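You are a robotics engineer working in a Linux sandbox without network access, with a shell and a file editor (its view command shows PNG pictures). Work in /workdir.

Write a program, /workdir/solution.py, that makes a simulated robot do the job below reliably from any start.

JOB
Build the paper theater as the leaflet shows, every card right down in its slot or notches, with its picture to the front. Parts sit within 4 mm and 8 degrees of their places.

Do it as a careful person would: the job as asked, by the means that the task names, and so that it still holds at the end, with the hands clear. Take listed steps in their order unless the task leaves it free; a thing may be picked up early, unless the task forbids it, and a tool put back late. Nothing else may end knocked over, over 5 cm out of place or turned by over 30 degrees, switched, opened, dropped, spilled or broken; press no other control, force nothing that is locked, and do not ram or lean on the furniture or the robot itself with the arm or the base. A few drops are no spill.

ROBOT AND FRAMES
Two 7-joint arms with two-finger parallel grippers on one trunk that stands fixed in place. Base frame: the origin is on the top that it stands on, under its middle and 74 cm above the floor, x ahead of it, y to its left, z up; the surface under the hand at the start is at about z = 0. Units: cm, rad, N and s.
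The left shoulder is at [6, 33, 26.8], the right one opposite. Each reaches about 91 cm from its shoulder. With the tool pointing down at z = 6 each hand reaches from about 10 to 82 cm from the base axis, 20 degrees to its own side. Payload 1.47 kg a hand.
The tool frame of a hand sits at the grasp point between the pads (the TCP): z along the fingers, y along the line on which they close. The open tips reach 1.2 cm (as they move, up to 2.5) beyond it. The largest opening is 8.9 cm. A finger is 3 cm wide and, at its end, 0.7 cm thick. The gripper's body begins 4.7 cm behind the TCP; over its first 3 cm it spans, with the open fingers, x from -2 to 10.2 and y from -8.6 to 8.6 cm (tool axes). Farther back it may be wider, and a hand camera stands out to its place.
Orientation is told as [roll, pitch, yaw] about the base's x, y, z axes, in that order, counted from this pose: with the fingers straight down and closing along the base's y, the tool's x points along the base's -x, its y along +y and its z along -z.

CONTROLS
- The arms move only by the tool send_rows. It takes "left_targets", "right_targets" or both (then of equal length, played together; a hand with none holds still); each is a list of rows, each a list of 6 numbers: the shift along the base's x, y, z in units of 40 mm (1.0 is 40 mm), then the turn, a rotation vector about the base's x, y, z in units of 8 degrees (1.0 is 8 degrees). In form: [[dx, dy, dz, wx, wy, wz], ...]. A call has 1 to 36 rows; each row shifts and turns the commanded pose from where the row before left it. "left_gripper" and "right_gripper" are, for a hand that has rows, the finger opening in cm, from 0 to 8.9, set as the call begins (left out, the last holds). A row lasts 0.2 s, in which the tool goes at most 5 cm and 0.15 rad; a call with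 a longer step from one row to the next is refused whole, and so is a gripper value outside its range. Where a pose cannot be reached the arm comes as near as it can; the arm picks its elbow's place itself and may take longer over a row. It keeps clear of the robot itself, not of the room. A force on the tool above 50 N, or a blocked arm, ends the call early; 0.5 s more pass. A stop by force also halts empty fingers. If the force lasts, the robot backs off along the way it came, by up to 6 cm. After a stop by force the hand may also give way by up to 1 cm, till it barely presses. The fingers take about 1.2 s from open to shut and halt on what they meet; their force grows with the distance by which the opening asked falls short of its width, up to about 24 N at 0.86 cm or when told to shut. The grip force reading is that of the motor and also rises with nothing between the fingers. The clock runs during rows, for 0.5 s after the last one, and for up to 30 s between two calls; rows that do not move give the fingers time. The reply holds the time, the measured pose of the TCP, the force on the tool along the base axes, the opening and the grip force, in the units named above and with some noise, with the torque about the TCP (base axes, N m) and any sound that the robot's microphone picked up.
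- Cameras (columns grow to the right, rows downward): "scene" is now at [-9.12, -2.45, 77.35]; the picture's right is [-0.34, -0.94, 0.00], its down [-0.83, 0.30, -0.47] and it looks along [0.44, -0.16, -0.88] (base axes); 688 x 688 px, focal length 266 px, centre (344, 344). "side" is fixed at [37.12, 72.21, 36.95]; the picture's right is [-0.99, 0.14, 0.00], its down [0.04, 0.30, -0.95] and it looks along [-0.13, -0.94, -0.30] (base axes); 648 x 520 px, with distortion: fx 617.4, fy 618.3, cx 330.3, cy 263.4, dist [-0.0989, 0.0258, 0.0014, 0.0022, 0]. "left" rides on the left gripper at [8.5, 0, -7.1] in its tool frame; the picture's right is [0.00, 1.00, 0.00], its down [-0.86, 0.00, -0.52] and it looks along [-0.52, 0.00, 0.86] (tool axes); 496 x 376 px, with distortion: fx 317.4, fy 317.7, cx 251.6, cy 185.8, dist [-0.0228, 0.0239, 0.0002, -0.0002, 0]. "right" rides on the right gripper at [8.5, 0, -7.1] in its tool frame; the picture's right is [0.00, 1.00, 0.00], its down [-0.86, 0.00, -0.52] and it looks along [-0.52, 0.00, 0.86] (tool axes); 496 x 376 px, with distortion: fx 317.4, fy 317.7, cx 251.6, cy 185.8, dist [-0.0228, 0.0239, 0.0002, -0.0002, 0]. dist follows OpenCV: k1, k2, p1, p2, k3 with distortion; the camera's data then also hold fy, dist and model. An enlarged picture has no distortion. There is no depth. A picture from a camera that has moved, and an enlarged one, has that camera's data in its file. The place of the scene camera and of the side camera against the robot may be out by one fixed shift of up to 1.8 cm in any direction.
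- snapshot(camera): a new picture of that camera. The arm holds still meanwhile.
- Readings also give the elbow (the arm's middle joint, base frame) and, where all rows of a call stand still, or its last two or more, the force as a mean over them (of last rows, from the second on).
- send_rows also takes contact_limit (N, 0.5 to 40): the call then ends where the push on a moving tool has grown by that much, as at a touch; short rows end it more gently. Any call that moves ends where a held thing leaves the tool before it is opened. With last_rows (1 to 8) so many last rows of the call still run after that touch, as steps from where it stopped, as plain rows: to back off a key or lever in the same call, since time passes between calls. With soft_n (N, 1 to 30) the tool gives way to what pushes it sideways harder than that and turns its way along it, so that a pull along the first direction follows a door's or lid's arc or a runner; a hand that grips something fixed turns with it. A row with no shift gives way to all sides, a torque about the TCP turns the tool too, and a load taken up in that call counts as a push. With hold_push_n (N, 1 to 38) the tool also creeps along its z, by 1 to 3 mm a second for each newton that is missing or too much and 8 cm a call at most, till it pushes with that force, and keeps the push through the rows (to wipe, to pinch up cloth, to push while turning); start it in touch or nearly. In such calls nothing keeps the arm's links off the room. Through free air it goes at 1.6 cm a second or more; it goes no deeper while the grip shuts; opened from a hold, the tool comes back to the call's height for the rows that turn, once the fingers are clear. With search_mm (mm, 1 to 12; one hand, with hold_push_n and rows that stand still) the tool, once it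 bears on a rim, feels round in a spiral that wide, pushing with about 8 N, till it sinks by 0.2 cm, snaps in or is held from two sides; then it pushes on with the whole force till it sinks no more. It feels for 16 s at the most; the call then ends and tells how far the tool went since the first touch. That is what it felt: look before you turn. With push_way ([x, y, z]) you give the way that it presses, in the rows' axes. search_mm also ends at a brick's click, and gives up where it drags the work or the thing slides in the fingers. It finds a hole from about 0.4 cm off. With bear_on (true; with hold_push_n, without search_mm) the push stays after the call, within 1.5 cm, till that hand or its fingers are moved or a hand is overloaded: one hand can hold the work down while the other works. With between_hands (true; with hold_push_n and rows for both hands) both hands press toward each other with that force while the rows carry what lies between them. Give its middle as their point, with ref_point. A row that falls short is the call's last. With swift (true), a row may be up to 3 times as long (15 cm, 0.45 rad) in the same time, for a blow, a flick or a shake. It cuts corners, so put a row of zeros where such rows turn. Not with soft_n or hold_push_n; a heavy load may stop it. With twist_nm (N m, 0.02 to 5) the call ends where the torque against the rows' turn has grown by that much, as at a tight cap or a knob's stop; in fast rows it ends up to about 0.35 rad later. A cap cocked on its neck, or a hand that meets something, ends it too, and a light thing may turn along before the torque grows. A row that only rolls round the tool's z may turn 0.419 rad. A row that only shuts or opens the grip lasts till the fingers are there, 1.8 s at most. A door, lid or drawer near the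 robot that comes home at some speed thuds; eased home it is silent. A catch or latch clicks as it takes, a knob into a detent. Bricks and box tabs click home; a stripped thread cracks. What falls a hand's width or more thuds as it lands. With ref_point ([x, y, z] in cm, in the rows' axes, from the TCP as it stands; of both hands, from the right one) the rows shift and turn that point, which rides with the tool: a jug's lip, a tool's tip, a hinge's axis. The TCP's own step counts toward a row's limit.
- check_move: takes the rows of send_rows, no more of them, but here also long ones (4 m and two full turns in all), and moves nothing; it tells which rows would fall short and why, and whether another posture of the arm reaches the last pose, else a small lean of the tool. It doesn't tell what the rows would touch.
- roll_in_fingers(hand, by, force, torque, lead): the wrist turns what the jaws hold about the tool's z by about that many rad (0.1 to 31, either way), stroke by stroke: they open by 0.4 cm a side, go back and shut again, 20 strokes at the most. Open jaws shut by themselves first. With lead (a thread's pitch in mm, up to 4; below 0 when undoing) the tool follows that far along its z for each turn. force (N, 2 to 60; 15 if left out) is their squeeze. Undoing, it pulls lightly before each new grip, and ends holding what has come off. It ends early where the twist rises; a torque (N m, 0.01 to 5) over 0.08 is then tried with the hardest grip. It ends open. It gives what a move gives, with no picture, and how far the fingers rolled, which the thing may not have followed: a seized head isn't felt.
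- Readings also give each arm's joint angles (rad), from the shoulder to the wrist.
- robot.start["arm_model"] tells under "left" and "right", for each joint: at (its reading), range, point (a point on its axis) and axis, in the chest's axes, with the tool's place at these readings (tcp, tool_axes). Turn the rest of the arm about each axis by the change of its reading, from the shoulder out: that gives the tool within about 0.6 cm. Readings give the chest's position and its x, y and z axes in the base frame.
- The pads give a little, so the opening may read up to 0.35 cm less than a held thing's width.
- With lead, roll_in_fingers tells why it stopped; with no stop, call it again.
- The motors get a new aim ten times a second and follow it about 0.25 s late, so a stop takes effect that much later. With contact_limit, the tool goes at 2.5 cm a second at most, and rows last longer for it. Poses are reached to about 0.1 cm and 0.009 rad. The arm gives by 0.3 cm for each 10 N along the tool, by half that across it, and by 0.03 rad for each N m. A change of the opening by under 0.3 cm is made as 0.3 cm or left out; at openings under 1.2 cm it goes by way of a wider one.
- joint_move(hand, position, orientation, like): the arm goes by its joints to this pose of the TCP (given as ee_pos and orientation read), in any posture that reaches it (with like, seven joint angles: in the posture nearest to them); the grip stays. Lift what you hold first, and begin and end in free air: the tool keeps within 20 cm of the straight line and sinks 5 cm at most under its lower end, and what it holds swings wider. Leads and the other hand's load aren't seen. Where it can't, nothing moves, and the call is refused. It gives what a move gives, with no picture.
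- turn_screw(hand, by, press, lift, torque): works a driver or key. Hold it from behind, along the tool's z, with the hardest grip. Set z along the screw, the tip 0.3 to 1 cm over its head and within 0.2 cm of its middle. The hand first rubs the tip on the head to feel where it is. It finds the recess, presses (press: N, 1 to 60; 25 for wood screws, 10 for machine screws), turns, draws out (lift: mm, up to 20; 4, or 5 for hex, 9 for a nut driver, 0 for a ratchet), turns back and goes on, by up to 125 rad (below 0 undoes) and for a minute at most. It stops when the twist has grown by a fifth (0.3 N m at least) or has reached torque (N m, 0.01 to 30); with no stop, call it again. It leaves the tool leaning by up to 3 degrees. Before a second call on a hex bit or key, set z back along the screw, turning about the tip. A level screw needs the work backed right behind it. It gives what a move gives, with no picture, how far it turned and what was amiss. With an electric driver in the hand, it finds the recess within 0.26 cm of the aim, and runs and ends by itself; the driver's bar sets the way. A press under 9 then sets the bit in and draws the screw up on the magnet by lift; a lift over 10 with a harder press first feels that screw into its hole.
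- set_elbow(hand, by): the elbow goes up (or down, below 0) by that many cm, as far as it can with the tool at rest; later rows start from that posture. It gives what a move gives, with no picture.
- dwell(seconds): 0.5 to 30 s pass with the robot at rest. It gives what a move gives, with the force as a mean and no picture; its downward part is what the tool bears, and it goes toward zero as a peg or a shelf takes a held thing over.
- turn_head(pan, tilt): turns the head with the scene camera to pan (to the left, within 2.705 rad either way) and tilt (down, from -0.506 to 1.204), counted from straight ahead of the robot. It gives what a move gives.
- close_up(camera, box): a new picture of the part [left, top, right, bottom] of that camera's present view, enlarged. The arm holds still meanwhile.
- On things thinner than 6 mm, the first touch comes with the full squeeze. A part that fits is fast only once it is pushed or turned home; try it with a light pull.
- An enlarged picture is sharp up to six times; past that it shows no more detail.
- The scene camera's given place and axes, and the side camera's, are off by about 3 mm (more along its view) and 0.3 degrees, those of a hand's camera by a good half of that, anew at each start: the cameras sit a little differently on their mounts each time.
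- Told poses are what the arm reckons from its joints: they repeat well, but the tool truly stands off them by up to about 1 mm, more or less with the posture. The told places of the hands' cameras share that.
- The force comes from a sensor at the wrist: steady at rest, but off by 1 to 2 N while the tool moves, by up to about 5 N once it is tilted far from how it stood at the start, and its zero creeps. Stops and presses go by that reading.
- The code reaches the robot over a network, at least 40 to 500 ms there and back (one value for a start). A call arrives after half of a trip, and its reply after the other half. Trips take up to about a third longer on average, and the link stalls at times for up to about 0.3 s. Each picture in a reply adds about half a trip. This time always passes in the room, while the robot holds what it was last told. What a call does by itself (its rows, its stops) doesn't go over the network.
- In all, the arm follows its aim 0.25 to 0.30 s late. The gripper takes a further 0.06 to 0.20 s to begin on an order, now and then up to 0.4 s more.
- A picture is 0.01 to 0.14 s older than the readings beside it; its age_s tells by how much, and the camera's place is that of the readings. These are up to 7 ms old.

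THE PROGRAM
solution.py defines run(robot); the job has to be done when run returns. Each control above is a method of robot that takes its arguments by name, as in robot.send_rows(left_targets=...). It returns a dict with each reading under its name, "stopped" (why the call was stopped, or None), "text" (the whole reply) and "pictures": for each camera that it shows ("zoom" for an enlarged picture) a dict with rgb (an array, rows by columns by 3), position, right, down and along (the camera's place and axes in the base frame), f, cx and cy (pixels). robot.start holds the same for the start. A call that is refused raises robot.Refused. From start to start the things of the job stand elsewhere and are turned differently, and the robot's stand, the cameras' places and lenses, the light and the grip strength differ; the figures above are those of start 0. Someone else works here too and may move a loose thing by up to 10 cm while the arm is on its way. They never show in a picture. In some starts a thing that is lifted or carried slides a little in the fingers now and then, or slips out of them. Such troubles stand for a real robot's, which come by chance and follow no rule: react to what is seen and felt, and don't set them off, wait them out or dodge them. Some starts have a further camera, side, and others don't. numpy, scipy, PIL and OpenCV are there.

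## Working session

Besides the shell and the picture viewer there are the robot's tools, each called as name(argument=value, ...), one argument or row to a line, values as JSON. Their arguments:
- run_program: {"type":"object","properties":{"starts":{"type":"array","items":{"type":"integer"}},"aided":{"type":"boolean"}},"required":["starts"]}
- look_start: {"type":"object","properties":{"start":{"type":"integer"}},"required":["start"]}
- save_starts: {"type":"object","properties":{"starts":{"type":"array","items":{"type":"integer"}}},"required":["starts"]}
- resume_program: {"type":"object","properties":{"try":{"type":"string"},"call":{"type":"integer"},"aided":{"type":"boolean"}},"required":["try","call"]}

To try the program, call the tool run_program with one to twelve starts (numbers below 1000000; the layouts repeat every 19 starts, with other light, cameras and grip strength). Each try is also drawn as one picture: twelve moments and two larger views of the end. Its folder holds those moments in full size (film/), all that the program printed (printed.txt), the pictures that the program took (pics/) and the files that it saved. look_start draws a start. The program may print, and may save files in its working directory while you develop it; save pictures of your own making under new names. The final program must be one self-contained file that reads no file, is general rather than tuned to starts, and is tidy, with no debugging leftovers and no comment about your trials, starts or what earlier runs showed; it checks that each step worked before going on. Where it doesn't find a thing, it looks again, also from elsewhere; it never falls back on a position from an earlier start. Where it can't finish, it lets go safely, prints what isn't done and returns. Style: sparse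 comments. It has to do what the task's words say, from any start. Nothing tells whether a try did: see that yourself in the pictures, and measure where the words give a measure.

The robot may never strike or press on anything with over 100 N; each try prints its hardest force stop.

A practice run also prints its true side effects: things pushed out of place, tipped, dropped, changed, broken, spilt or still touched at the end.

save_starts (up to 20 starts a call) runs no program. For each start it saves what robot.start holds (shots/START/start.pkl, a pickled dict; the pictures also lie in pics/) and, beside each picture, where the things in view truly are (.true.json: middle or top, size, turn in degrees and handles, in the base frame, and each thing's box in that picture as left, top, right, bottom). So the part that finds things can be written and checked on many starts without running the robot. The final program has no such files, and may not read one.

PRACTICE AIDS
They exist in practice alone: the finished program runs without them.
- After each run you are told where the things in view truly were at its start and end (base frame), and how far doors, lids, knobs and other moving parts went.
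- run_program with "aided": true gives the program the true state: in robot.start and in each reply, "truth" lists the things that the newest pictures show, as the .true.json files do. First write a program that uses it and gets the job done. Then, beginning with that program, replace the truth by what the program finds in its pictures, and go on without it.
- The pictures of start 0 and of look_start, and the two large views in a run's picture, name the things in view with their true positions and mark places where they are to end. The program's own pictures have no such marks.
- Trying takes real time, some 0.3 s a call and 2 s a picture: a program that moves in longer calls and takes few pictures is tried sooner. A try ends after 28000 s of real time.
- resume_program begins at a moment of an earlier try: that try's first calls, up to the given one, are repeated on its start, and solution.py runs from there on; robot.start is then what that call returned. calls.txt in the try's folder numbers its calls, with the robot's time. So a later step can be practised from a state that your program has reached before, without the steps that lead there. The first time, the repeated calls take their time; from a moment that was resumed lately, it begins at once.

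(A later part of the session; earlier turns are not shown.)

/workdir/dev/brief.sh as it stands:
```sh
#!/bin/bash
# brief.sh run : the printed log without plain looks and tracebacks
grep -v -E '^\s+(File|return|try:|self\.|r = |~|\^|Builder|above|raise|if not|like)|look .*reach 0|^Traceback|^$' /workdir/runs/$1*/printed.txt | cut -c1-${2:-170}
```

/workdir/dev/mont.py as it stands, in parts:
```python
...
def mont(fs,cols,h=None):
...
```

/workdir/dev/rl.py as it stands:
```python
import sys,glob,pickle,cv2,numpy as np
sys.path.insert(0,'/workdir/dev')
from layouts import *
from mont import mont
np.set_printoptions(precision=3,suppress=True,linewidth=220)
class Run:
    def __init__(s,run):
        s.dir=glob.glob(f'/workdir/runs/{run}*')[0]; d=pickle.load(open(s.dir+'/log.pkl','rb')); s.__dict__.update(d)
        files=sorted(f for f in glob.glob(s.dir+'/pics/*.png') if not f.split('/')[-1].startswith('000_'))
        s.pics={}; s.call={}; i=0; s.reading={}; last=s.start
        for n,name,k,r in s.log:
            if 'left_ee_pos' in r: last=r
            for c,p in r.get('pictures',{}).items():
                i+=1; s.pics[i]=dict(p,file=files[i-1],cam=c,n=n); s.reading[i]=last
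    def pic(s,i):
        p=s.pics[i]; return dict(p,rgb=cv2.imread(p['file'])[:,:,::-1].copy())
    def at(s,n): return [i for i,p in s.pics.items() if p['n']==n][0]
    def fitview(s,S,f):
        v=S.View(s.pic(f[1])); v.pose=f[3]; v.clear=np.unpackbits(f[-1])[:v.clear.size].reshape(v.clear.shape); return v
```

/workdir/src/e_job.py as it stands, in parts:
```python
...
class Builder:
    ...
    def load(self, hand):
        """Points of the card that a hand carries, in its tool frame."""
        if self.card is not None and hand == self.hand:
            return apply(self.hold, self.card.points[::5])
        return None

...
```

```bash
cd /workdir; ls runs; for r in 013_start3 013_start4 013_start5 013_start8; do echo "=== $r"; dev/brief.sh $r 150 | grep -v '^\.' | tail -n 32; done
```

```text
002_start8
003_start8
004_start11
005_start11
006_start11
007_start11
008_start11
009_start0
009_start3
009_start4
009_start5
010_start4
011_start5
012_start4
013_start3
013_start4
013_start5
013_start8
=== 013_start3
    #61 line ok   z2.06 err [-0.04  0.04  0.01] [-1.  3. -1.] F [-0.4, 0.2, 0.2] 0.27 3.5
    #62 line STOP z1.18 err [ 0.01 -0.02  0.78] [ 0.  1. -1.] F [-0.6, -0.9, 1.3] 0.27 8
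  fed 0.48
  press with right yaw 0 cost 0.0
    #70 line STOP z17.15 err [-0.03 -0.06 -0.6 ] [-0.  2.  0.] F [-0.1, -0.6, 0.9] 0.0 4
  pressed 0.00
== hill #72 t138 left cost 0.5 lean -36 u -9.7
  #86 show q1.00 d [ 0.003 -0.032] 0.39° head [ 0.485  0.12  -0.455]
    #93 line ok   z2.04 err [-0.03 -0.01 -0.01] [4. 3. 1.] F [0.2, 0.4, -0.3] 0.27 3.5
    #94 line STOP z0.74 err [-0.04 -0.    0.34] [ 2. -2. -2.] F [0.0, 0.8, 0.5] 0.27 8
  fed 0.04
  press with left yaw 90 cost 0.0
    #102 line STOP z10.64 err [ 0.02 -0.   -0.59] [ 0.  0. -2.] F [0.3, 0.6, 0.4] 0.0 4
  pressed -0.01
== pine tree #104 t216 right cost 0.6 lean 0 u -0.0
  #118 show q0.98 d [-0.054  0.043] 0.22° head [ 0.285  0.102 -0.267]
    #124 line ok   z1.39 err [-0.06 -0.03 -0.01] [-4.  2.  4.] F [-0.2, 0.1, 0.5] 0.27 8
  fed -0.01
  press with right yaw 0 cost 0.0
    #132 line STOP z12.41 err [-0.01 -0.07 -0.56] [ 0.  2. -4.] F [-0.2, 0.0, 1.5] 0.0 4
  pressed -0.04
== cottage #134 t285 left cost 5.1 lean 0 u -0.0
    #138 swing posture off [-0.624  0.074  0.309 -0.019  0.304  0.382 -0.071]
   REFUSED #147 joint_move left [ 1.05 -0.19 -0.19  1.65  1.53  0.41 -0.65] it found no way there; nothing moved
   REFUSED #149 joint_move left [ 1.05 -0.19 -0.19  1.65  1.53  0.41 -0.65] it found no way there; nothing moved
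   REFUSED #150 joint_move left [ 1.2  -0.38 -0.29  1.86  1.81 -0.07 -0.63] it found no way there; nothing moved
   REFUSED #152 joint_move left [ 1.05 -0.19 -0.19  1.65  1.53  0.41 -0.65] it found no way there; nothing moved
   REFUSED #154 joint_move left [ 0.45  0.54  0.22  0.81  0.38  2.3  -0.71] it found no way there; nothing moved
   ! #158 show: Trouble the head camera does not make out the card in the fingers
UnboundLocalError: cannot access local variable 'r' where it is not associated with a value
TRUTH bad=9: night -0.04 -0.07 0.00 y-0 t0 | hill -0.07 -0.08 0.05 y-0 t0 | pine -0.01 -0.06 -0.05 y-0 t1 | BAD cottage -9.72 -5.32 34.35 y-5 t38 | BA
END t326 calls 159 pics 35 cpu 8
=== 013_start4
  #6 found theater base (15.16 -0.16 89.38°)
  #6 found holder of the night sky (27.01 -26.65 -79.24°)
  #21 found holder of the stage arch (27.54 27.93 -104.34°)
  camera_fix [-0.332 -0.046  0.143] [ 0.054 -1.296 -0.277] (14.42 0.33 89.38°) q1.00 n1022
  head left [-0.615  0.634 -0.794]
  camera_fix [ 0.065  0.146 -0.449] [ 2.032 -0.901 -0.646] (14.35 0.31 89.53°) q1.00 n1031
  head right [-0.641  0.6   -0.824]
== night sky #56 t97 right cost 7.3 lean -0 u 0.0
  #59 look (26.10 -26.00 -79.01°) q1.00 n104 reach 1.5 d(-0.81 -0.77 0.23°)
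  #68 show q0.98 d [-0.002  0.059] 0.13° head [-0.555  0.599 -0.889]
   STOP #69 joint_move stopped (right hand): the held thing left the tool; the commanded pose is now the measured one
   SOUND #69 heard thud
    #69 swing posture off [-0.935  0.758  0.267 -1.006  0.361  0.61  -0.576]
   ! #71 transfer: Trouble the card is not in the fingers
   ! #71 transfer: Trouble the card has dropped
   ! #71 transfer: Trouble the card has dropped
   ! #71 transfer: Trouble the card has dropped
   ! #71 transfer: Trouble the card has dropped
   ! #71 transfer: Trouble the card has dropped
   ! #71 transfer: Trouble the card has dropped
   ! #71 transfer: Trouble the card has dropped
<run_path>.Trouble: the card has dropped
TRUTH bad=12: BAD night 2.35 -11.78 -5.30 y1 t90 | BAD hill 26.44 -20.08 -0.15 y166 t0 | BAD pine -26.69 -14.16 -0.15 y-169 t0 | BAD cottage 20.97 -9.
END t131 calls 72 pics 21 cpu 8
=== 013_start5
== toadstool #214 t505 left cost 0.9 lean 0 u -0.0
  #228 show q1.00 d [-0.091  0.096] -0.26° head [ 1.049  0.224 -0.844]
    #234 line STOP z0.83 err [ 0.03 -0.04  0.43] [-2. -1.  0.] F [-0.2, -0.3, 1.3] 0.32 8
  fed 0.13
== fence #237 t562 right cost 1.1 lean -0 u 0.0
    #241 swing posture off [ 0.445  0.021 -0.503 -0.397 -3.975 -0.512 -2.583]
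   REFUSED #250 joint_move right [ 1.05 -0.18 -0.21  1.69  1.51  0.46 -0.37] it found no way there; nothing moved
   REFUSED #252 joint_move right [ 1.05 -0.18 -0.21  1.69  1.51  0.46 -0.37] it found no way there; nothing moved
   REFUSED #253 joint_move right [ 1.21 -0.36 -0.32  1.91  1.79 -0.   -0.28] it found no way there; nothing moved
   REFUSED #256 joint_move right [ 0.45  0.54  0.22  0.81  0.38  2.3  -0.71] it found no way there; nothing moved
  #260 show q0.99 d [-0.251 -0.528] 0.85° head [ 0.915  0.173 -0.683]
    #266 line STOP z2.41 err [-0.01  0.01  0.36] [-2. -3.  2.] F [0.0, 0.0, -0.4] 0.28 3.5
    #268 line ok   z2.15 err [-0.03 -0.09  0.1 ] [-5. -3.  4.] F [0.9, 1.5, 0.2] 0.28 3.5
    #269 line STOP z0.88 err [-0.02 -0.05  0.48] [-0.  3.  4.] F [-0.1, -0.2, 1.0] 0.28 8
  fed 0.18
  press with right yaw 180 cost 0.0
    #277 line STOP z6.85 err [-0.    0.03 -0.6 ] [-0. -4. -3.] F [0.1, -0.1, 0.4] 0.0 4
  pressed 0.00
== stage arch #279 t660 left cost 0.0 lean 0 u -0.0
   STOP #290 send_rows stopped in row 4 (left hand): the held thing left the tool; the commanded pose is now the measured one
    #290 line STOP z11.96 err [ 0.02  0.04 -7.46] [ 2. -4.  3.] F [-0.1, -0.5, 0.9] 0.0 None
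   ! #290 transfer: Trouble the card is not in the fingers
   ! #290 transfer: Trouble the card has dropped
   ! #290 transfer: Trouble the card has dropped
   ! #290 transfer: Trouble the card has dropped
   ! #290 transfer: Trouble the card has dropped
   ! #290 transfer: Trouble the card has dropped
   ! #290 transfer: Trouble the card has dropped
   ! #290 transfer: Trouble the card has dropped
<run_path>.Trouble: the card has dropped
TRUTH bad=5: night 0.01 0.00 0.00 y-0 t0 | hill -0.12 0.02 0.05 y-0 t0 | pine 0.01 -0.03 -0.05 y-0 t1 | cottage -0.07 0.02 0.05 y-0 t0 | hedgehog -0.0
END t686 calls 291 pics 62 cpu 20
=== 013_start8
  #6 found theater base (23.19 -5.45 24.23°)
  #6 found holder of the night sky (38.33 -36.19 -66.02°)
  #7 found holder of the stage arch (22.58 21.49 -105.73°)
  camera_fix [-0.015 -0.031 -0.059] [ 3.275 -1.905 -1.308] (23.93 -5.41 23.82°) q1.00 n1165
  head left [ 0.796 -0.022  1.019]
  camera_fix [-0.081  0.181 -0.433] [ 2.363 -0.369 -0.437] (23.93 -5.42 24.04°) q1.00 n1174
  head right [ 0.801 -0.027  1.03 ]
== night sky #43 t70 right cost 0.0 lean 0 u -0.0
  #46 look (38.50 -35.26 -65.98°) q1.00 n55 reach 1.5 d(-0.78 0.53 0.03°)
  #55 show q0.99 d [-0.105  1.38 ] -0.07° head [ 1.53  -0.027  0.433]
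    #61 line STOP z2.49 err [0.02 0.01 0.44] [-1.  3. -2.] F [0.4, 0.6, 0.4] 0.29 3.5
    #63 line STOP z2.80 err [ 0.05 -0.07  0.75] [-3.  1.  0.] F [0.4, 0.2, -0.8] 0.29 3.5
    #65 line STOP z2.79 err [0.07 0.08 0.74] [-0. -1. -2.] F [-0.2, 0.8, -0.7] 0.29 3.5
    #67 line STOP z3.08 err [ 0.08 -0.06  1.03] [-3. -1.  0.] F [0.0, -0.8, 0.0] 0.29 3.5
   ! #68 feed_in: Trouble the card has slid in the fingers
UnboundLocalError: cannot access local variable 'r' where it is not associated with a value
TRUTH bad=12: BAD night 0.04 0.00 1.60 y0 t3 | BAD hill 13.18 18.88 -0.15 y-130 t0 | BAD pine 5.74 -39.47 -0.15 y-90 t0 | BAD cottage 1.70 22.80 -0.15
END t120 calls 69 pics 19 cpu 4
```

```bash
cd /workdir; cat dev/layouts.py dev/t_plan.py dev/mont.py; ls shots/0 shots/0/pics; python3 -c "
import json;d=json.load(open('shots/0/pics/000_scene.true.json'));print(json.dumps(d)[:3000])"
```

```text
import sys,json,glob,pickle,numpy as np
def things(s):
    th={}
    for f in glob.glob(f'/workdir/shots/{s}/pics/*.true.json'):
        for t in json.load(open(f))['things']: th[(t['name'],tuple(t['centre']))]=t
    return list(th.values())
def poses(T):
    g=lambda n:[t for t in T if t['name']==n][0]
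    b=g('theater base'); out={'base':(b['centre'][0],b['centre'][1],np.radians(b['yaw']))}
    c=g('cloud hanger'); out['arch']=(c['centre'][0],c['centre'][1],np.radians(c['yaw']))
    c=g('moon hanger'); a=np.radians(c['yaw']); out['sky']=(c['centre'][0]+3.6*np.sin(a),c['centre'][1]-3.6*np.cos(a),a)
    return out
def src(upto='z'):
    import types
    m=types.ModuleType('sol'); code=''.join(open(f).read() for f in sorted(glob.glob('/workdir/src/*.py')) if f.split('/')[-1][0]<=upto)
    open('/tmp/sol_dev.py','w').write(code)
    exec(compile(code,'/tmp/sol_dev.py','exec'),m.__dict__); return m
def start(s): return pickle.load(open(f'/workdir/shots/{s}/start.pkl','rb'))
import sys,time; sys.path.insert(0,'/workdir/dev')
from layouts import *
S=src('b'); np.set_printoptions(precision=2,suppress=True,linewidth=200)
def setup(s):
    base,H,C=S.make_kit(); P=S.Planner(start(s),base,C); B=dict(base=base,sky=H[0],arch=H[1])
    for k,v in poses(things(s)).items(): B[k].pose=S.planar(*v)
    return B,C,P
if __name__=='__main__':
  for s in map(int,sys.argv[1:]):
    B,C,P=setup(s)
    t=time.time(); line=[]
    for c in C:
        try: p=P.plan(c,[])
        except S.Trouble as e: line.append(c.name+' FAIL'); c.berth=c.seats[0]; continue
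        tool=np.linalg.inv(p.hold); lean=np.degrees(np.arctan2(-tool[0,2],-tool[2,2]))
        if p.cost>5:
            line.append('\n     %s %s cost %.1f pick %.1f place %.1f lean %.0f u %.1f camx %.0f gaps %.2f %.2f'%(c.name,p.hand,p.cost,p.pick.cost,p.place.cost,lean,tool[0,3],tool[0,0],P.card_gap(p.pick.low,S.pick_opening(c),c),P.card_gap(p.place.low,.8,c)))
        else: line.append('%s%s%.0f'%(c.name[:2],p.hand[0].upper(),lean))
        c.berth=p.seat
        try:
            k=P.press_plan(c,{h:S.PARKED for h in S.HANDS})[2].cost
            if k>5: line.append('\n     press %s %.1f'%(c.name,k))
        except S.Trouble: line.append('\n     NO PRESS '+c.name)
    print(s,'%.0fs'%(time.time()-t),' '.join(sorted(line,key=lambda l:l[0]=='\n')),flush=True)
import sys,cv2,numpy as np,glob
# mont.py out cols scale files...
def mont(fs,cols,h=None):
    ims=[]
    for f in fs:
        im=cv2.imread(f) if isinstance(f,str) else f
        if h: im=cv2.resize(im,(int(im.shape[1]*h/im.shape[0]),h),interpolation=cv2.INTER_AREA if h<im.shape[0] else cv2.INTER_CUBIC)
        if isinstance(f,str): cv2.putText(im,f.split('/')[-1][:-4],(4,16),0,.5,(0,255,255),1)
        ims.append(im)
    H=max(i.shape[0] for i in ims); W=max(i.shape[1] for i in ims)
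    rows=(len(ims)+cols-1)//cols
    g=np.zeros((rows*H,cols*W,3),np.uint8)
    for k,im in enumerate(ims): g[k//cols*H:k//cols*H+im.shape[0],k%cols*W:k%cols*W+im.shape[1]]=im
    return g
if __name__=='__main__':
    cv2.imwrite(sys.argv[1],mont(sys.argv[4:],int(sys.argv[2]),int(sys.argv[3]) or None))
shots/0:
pics
start.pkl

shots/0/pics:
000_left.json
000_left.png
000_left.true.json
000_right.json
000_right.png
000_right.true.json
000_scene.json
000_scene.png
000_scene.true.json
000_side.json
000_side.png
000_side.true.json
{"time_s": 0.0, "things": [{"name": "theater base", "centre": [36.8, -12.0, 1.1], "size": [21.0, 15.2, 2.2], "yaw": -136.0, "tilt": 0, "foot_top_z": [0.0, 2.2], "box": [288, 298, 365, 359]}, {"name": "night sky card", "centre": [31.7, -38.8, 7.5], "size": [19.0, 0.3, 14.0], "yaw": -77.0, "tilt": 2, "foot_top_z": [0.5, 14.5], "box": [385, 277, 440, 328]}, {"name": "hill card", "centre": [42.5, 14.6, 4.3], "size": [17.6, 0.3, 7.5], "yaw": -110.0, "tilt": 0, "foot_top_z": [0.5, 8.0], "box": [209, 325, 271, 336]}, {"name": "pine tree card", "centre": [25.6, -45.6, 5.2], "size": [5.4, 0.3, 9.3], "yaw": -77.0, "tilt": 0, "foot_top_z": [0.5, 9.8], "box": [429, 310, 442, 326]}, {"name": "cottage card", "centre": [34.4, 13.4, 4.4], "size": [6.2, 0.3, 7.7], "yaw": -110.0, "tilt": 0, "foot_top_z": [0.5, 8.2], "box": [239, 345, 260, 356]}, {"name": "hedgehog card", "centre": [23.5, -36.3, 3.2], "size": [7.0, 0.3, 5.5], "yaw": -77.0, "tilt": 0, "foot_top_z": [0.5, 6.0], "box": [404, 328, 421, 340]}, {"name": "toadstool card", "centre": [37.5, 21.8, 3.6], "size": [4.2, 0.3, 6.3], "yaw": -110.0, "tilt": 0, "foot_top_z": [0.5, 6.8], "box": [212, 347, 227, 356]}, {"name": "fence card", "centre": [17.4, -42.1, 2.4], "size": [16.0, 0.3, 3.7], "yaw": -77.0, "tilt": 0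, "foot_top_z": [0.5, 4.2], "box": [417, 348, 432, 360]}, {"name": "stage arch", "centre": [46.2, 13.3, 7.5], "size": [19.0, 0.3, 14.0], "yaw": -110.0, "tilt": 2, "foot_top_z": [0.5, 14.5], "box": [199, 300, 274, 327]}, {"name": "notched rail", "centre": [32.4, 18.4, 2.2], "size": [15.0, 0.3, 3.4], "yaw": -110.0, "tilt": 0, "foot_top_z": [0.5, 3.9], "box": [210, 362, 262, 367]}, {"name": "notched rail", "centre": [20.9, -41.3, 2.2], "size": [15.0, 0.3, 3.4], "yaw": -77.0, "tilt": 0, "foot_top_z": [0.5, 3.9], "box": [410, 325, 449, 351]}, {"name": "moon hanger", "centre": [28.0, -39.7, 4.0], "size": [19.0, 0.3, 7.0], "yaw": -77.0, "tilt": 0, "foot_top_z": [0.4, 7.5], "box": [394, 300, 442, 330]}, {"name": "cloud hanger", "centre": [39.2, 15.9, 3.3], "size": [19.0, 0.3, 5.7], "yaw": -110.0, "tilt": 0, "foot_top_z": [0.5, 6.2], "box": [206, 338, 269, 346]}, {"name": "card holder", "centre": [39.2, 15.9, 0.9], "size": [21.0, 17.6, 1.8], "yaw": -110.0, "tilt": 0, "foot_top_z": [0.0, 1.8], "box": [202, 322, 279, 373]}, {"name": "leaflet", "centre": [63.5, -13.0, 13.3], "size": [42.0, 19.3, 26.5], "yaw": -89.0, "tilt": 0, "foot_top_z": [0.0, 26.5], "box": [223, 188, 369, 304]}, {"name": "mini mister", "centre": [38.3, 33.5, 4.1], "size": [2.2, 2.2, 8.2], "yaw": -90.0, "tilt": 0, "foot_top_z": [0.0, 8.2], "box": [169, 353, 191, 370]}]}
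```

```bash
cd /workdir; cat > /tmp/a.py <<'E'
import sys; sys.path.insert(0,'/workdir/dev')
from rl import *
for run,ns in (('013_start4',range(60,73)),('013_start5',range(284,292)),('013_start8',range(47,70))):
    R=Run(run); print(run)
    for n,name,k,r in R.log:
        if n in ns:
            h=[x for x in ('left','right') if any(x in kk for kk in k) or k.get('hand')==x or k.get('camera')==x]
            h=h[0] if h else None
            if h and h+'_ee_pos' in r: print(n,name,r['t'],h,r[h+'_ee_pos'],r[h+'_orientation'],r[h+'_ft_force'],r[h+'_ft_torque'],r[h+'_opening'],r[h+'_grasp_force'],r.get('stopped') and r['stopped'][:40],r.get('heard'))
            else: print(n,name,k.get('camera'))
            if 'truth' in r:
                for t in r['truth']:
                    if t['name'].startswith('night' if run!='013_start5' else 'stage'): print('      ',t['centre'],t['yaw'],t['tilt'],t['foot_top_z'])
E
python3 /tmp/a.py
```

```text
013_start4
60 send_rows 111.2 right [33.16, -24.64, 17.9] [0.002, 0.002, 1.758] [0.6, -0.3, -0.2] [0.06, 0.08, -0.01] 1.97 0.0 None None
       [33.4, -24.6, 7.5] -79.0 2 [0.5, 14.5]
61 snapshot right
       [33.4, -24.6, 7.5] -79.0 2 [0.5, 14.5]
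62 send_rows 114.0 right [33.16, -24.56, 14.23] [0.002, 0.002, 1.758] [0.2, -0.2, 0.1] [0.06, 0.02, -0.01] 1.97 0.1 None None
       [33.4, -24.6, 7.5] -79.0 2 [0.5, 14.5]
63 send_rows 115.9 right [33.16, -24.56, 14.23] [0.002, 0.002, 1.758] [0.2, -0.2, 0.1] [0.07, 0.02, -0.01] 0.29 20.0 None None
       [33.2, -24.6, 7.5] -79.0 0 [0.5, 14.5]
64 send_rows 117.7 right [33.18, -24.58, 16.26] [0.002, 0.002, 1.758] [-0.1, -0.3, -1.1] [0.06, -0.02, -0.01] 0.29 18.8 None None
       [33.2, -24.6, 9.5] -79.0 0 [2.5, 16.5]
65 send_rows 119.8 right [33.12, -24.6, 33.27] [0.003, 0.002, 1.759] [0.6, -0.2, -1.1] [0.05, 0.08, -0.01] 0.29 19.0 None None
       [33.1, -24.7, 26.5] -79.0 0 [19.5, 33.5]
66 joint_move 123.8 right [37.98, -0.0, 41.97] [-0.665, 0.001, -1.573] [0.1, -0.8, -1.1] [0.1, 0.02, -0.08] 0.29 19.2 None None
       [33.9, 0.0, 36.7] 90.0 38 [31.0, 42.3]
67 send_rows 124.7 right [38.0, -0.01, 42.01] [-0.665, 0.002, -1.574] [0.4, -1.0, -0.8] [0.13, 0.04, -0.09] 0.29 19.1 None None
       [33.9, 0.0, 36.7] 90.0 38 [31.1, 42.3]
68 close_up scene
       [33.9, 0.0, 36.7] 90.0 38 [31.1, 42.3]
69 joint_move 126.7 right [30.09, 4.72, 41.91] [-0.541, 0.007, -1.56] [-4.9, 1.9, 2.5] [-0.12, -0.53, 0.08] 0.0 17.8 stopped (right hand): the held thing lef thud
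       [20.2, 2.6, 2.4] 91.0 90 [2.2, 2.5]
70 joint_move 130.2 right [33.17, -24.58, 33.16] [0.002, 0.006, 1.761] [0.3, 0.0, -0.2] [0.02, 0.03, 0.01] 0.0 17.7 None None
       [20.2, 2.6, 2.4] 91.0 90 [2.2, 2.5]
71 send_rows 131.2 right [33.18, -24.54, 33.17] [0.002, 0.006, 1.763] [0.2, -0.1, -0.2] [0.03, 0.02, 0.01] 0.0 17.6 None None
       [20.2, 2.6, 2.4] 91.0 90 [2.2, 2.5]
72 close_up scene
       [20.2, 2.6, 2.4] 91.0 90 [2.2, 2.5]
013_start5
284 snapshot left
       [39.9, 27.7, 7.5] -88.0 3 [0.5, 14.5]
285 send_rows 677.5 left [39.59, 27.73, 17.93] [0.0, -0.004, -1.533] [-0.3, -0.5, 0.6] [0.06, -0.05, 0.0] 1.88 0.1 None None
       [39.9, 27.7, 7.5] -88.0 3 [0.5, 14.5]
286 snapshot left
       [39.9, 27.7, 7.5] -88.0 3 [0.5, 14.5]
287 send_rows 680.4 left [39.63, 27.71, 14.54] [0.0, -0.004, -1.533] [0.0, -0.4, 0.6] [0.06, -0.03, 0.0] 1.88 0.0 None None
       [39.9, 27.7, 7.5] -88.0 3 [0.5, 14.5]
288 send_rows 682.5 left [39.63, 27.71, 14.54] [0.0, -0.004, -1.533] [-0.1, -0.5, 0.7] [0.05, 0.0, -0.02] 0.28 25.1 None None
       [39.6, 27.7, 7.5] -88.0 0 [0.5, 14.5]
289 send_rows 684.5 left [39.69, 27.71, 16.61] [0.002, -0.004, -1.533] [-0.2, -0.4, 0.2] [0.06, -0.05, -0.01] 0.28 24.8 None None
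       [39.7, 27.7, 9.6] -88.0 0 [2.6, 16.6]
290 send_rows 686.1 left [39.65, 27.69, 26.01] [0.002, -0.004, -1.533] [-0.1, -0.5, 0.9] [0.07, -0.04, -0.01] 0.0 22.9 stopped in row 4 (left hand): the held t None
       [33.6, 27.5, 5.6] -89.0 60 [2.0, 9.2]
291 close_up scene
       [33.9, 27.4, 5.4] -88.0 60 [1.7, 9.0]
013_start8
47 send_rows 81.3 right [45.02, -32.35, 17.97] [0.0, 0.0, -1.148] [0.0, 0.2, -0.2] [-0.04, 0.0, 0.0] 1.88 0.1 None None
       [45.3, -32.2, 7.5] -66.0 2 [0.5, 14.5]
48 snapshot right
       [45.3, -32.2, 7.5] -66.0 2 [0.5, 14.5]
49 send_rows 83.9 right [45.06, -32.49, 14.22] [0.0, 0.0, -1.157] [0.1, 0.6, 0.0] [-0.09, 0.03, 0.0] 1.88 0.1 None None
       [45.3, -32.2, 7.5] -66.0 2 [0.5, 14.5]
50 send_rows 85.8 right [45.06, -32.49, 14.22] [0.002, 0.0, -1.157] [0.2, 0.8, 0.1] [-0.08, 0.0, 0.02] 0.29 25.3 None None
       [45.0, -32.4, 7.5] -66.0 0 [0.5, 14.5]
51 send_rows 87.4 right [45.01, -32.48, 16.28] [0.0, 0.0, -1.157] [0.3, -0.2, -0.9] [0.04, 0.05, 0.0] 0.29 25.3 None None
       [44.9, -32.4, 9.6] -66.0 0 [2.6, 16.6]
52 send_rows 90.2 right [45.11, -32.39, 33.18] [0.0, 0.0, -1.157] [0.4, -0.1, -0.9] [0.02, 0.07, 0.0] 0.29 24.8 None None
       [45.1, -32.3, 26.5] -66.0 0 [19.5, 33.5]
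53 joint_move 92.5 right [38.01, -0.01, 41.94] [-0.667, 0.002, -1.569] [-0.1, -0.1, -0.7] [0.01, 0.0, 0.01] 0.29 24.8 None None
       [33.9, 0.1, 36.7] -90.0 38 [31.1, 42.3]
54 send_rows 93.3 right [38.06, -0.03, 41.94] [-0.667, 0.002, -1.569] [-0.2, -0.1, -0.8] [0.01, -0.01, 0.01] 0.29 24.6 None None
       [33.9, 0.1, 36.7] -90.0 38 [31.0, 42.3]
55 close_up scene
       [33.9, 0.1, 36.7] -90.0 38 [31.0, 42.3]
56 joint_move 96.4 right [21.61, 0.07, 31.81] [0.0, 0.005, 0.421] [0.0, 0.2, -0.7] [-0.04, 0.01, 0.0] 0.29 25.0 None None
       [21.4, 0.0, 25.1] 24.0 0 [18.0, 32.1]
57 send_rows 97.3 right [21.63, 0.09, 31.82] [-0.002, 0.005, 0.417] [-0.1, 0.4, -0.7] [-0.06, 0.0, 0.01] 0.29 24.7 None None
       [21.5, 0.0, 25.1] 24.0 0 [18.0, 32.1]
58 snapshot right
       [21.5, 0.0, 25.1] 24.0 0 [18.0, 32.1]
59 send_rows 104.7 right [21.03, -0.19, 16.13] [0.0, -0.049, 0.417] [-0.1, 0.9, -1.0] [-0.01, 0.04, -0.03] 0.29 24.7 None None
       [21.2, -0.1, 9.4] 24.0 3 [2.0, 16.9]
60 snapshot right
       [21.2, -0.1, 9.4] 24.0 3 [2.0, 16.9]
61 send_rows 108.4 right [21.05, -0.15, 14.85] [-0.001, -0.047, 0.417] [0.4, 0.6, 0.4] [-0.1, 0.14, -0.01] 0.29 25.1 stopped in row 15 (right hand): the forc None
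       [21.2, -0.1, 8.1] 24.0 3 [0.7, 15.6]
62 send_rows 109.6 right [21.01, -0.2, 15.9] [-0.002, -0.051, 0.419] [-0.2, 0.3, -0.4] [0.01, -0.02, -0.01] 0.29 25.6 None None
       [21.2, -0.1, 9.2] 24.0 3 [1.7, 16.6]
63 send_rows 112.0 right [21.01, -0.08, 15.16] [-0.003, -0.049, 0.419] [0.4, 0.2, -0.8] [-0.08, 0.04, 0.01] 0.29 25.5 stopped in row 9 (right hand): the force None
       [21.2, 0.0, 8.4] 24.0 3 [1.0, 15.9]
64 send_rows 113.1 right [21.03, -0.09, 15.93] [-0.002, -0.051, 0.419] [0.5, -0.3, -0.8] [0.02, 0.06, 0.0] 0.29 25.0 None None
       [21.2, 0.0, 9.2] 24.0 3 [1.7, 16.7]
65 send_rows 115.7 right [21.06, -0.22, 15.15] [0.0, -0.051, 0.417] [-0.2, 0.8, -0.7] [0.07, 0.05, 0.0] 0.29 25.1 stopped in row 10 (right hand): the forc None
       [21.2, -0.1, 8.4] 24.0 3 [1.0, 15.9]
66 send_rows 116.8 right [21.16, -0.32, 15.89] [0.002, -0.049, 0.417] [-0.1, 0.9, -1.4] [0.05, 0.12, -0.02] 0.29 25.2 None None
       [21.3, -0.2, 9.2] 24.0 3 [1.7, 16.6]
67 send_rows 118.9 right [21.25, -0.04, 15.44] [-0.003, -0.051, 0.419] [0.0, -0.8, 0.0] [0.0, 0.0, 0.02] 0.29 25.4 stopped in row 8 (right hand): the force None
       [21.4, 0.0, 8.7] 24.0 3 [1.3, 16.2]
68 send_rows 119.8 right [21.27, -0.05, 16.0] [-0.003, -0.051, 0.419] [0.5, 0.1, -0.7] [-0.1, 0.02, 0.0] 0.29 25.4 None None
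       [21.5, 0.0, 9.3] 24.0 3 [1.8, 16.7]
69 close_up scene
       [21.5, 0.0, 9.3] 24.0 3 [1.8, 16.7]
```

View /workdir/runs/013_start4/film.png

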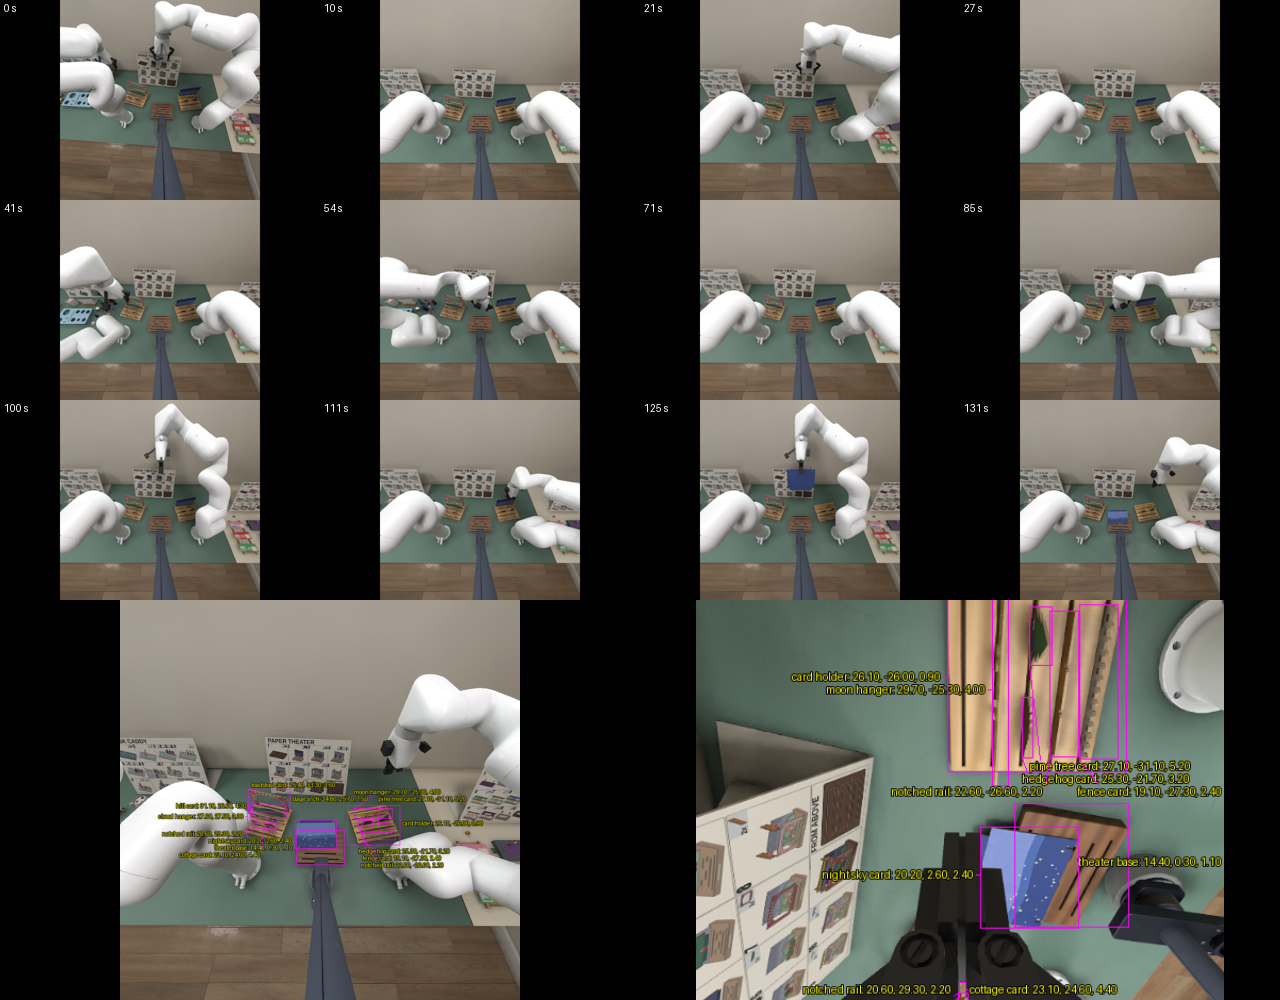

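```bash
cd /workdir; cat > /tmp/a.py <<'E'
import sys; sys.path.insert(0,'/workdir/dev')
from rl import *
R=Run('013_start8'); z=[p['file'] for i,p in R.pics.items() if p['cam']=='zoom']
print([(p['n'],p['cam']) for p in R.pics.values()])
R3=Run('013_start3'); z3=[p['file'] for i,p in R3.pics.items() if p['cam']=='zoom' and p['n']==158]
cv2.imwrite('/tmp/m.png',mont(z[2:5]+z3,4,400))
E
python3 /tmp/a.py; python3 dev/mont.py /tmp/m2.png 5 380 $(for s in $(seq 0 18); do echo shots/$s/pics/000_scene.png; done)
```

```text
[(5, 'scene'), (6, 'zoom'), (7, 'zoom'), (12, 'left'), (15, 'left'), (18, 'left'), (21, 'left'), (24, 'zoom'), (31, 'right'), (34, 'right'), (37, 'right'), (40, 'right'), (43, 'zoom'), (46, 'right'), (48, 'right'), (55, 'zoom'), (58, 'right'), (60, 'right'), (69, 'zoom')]
```

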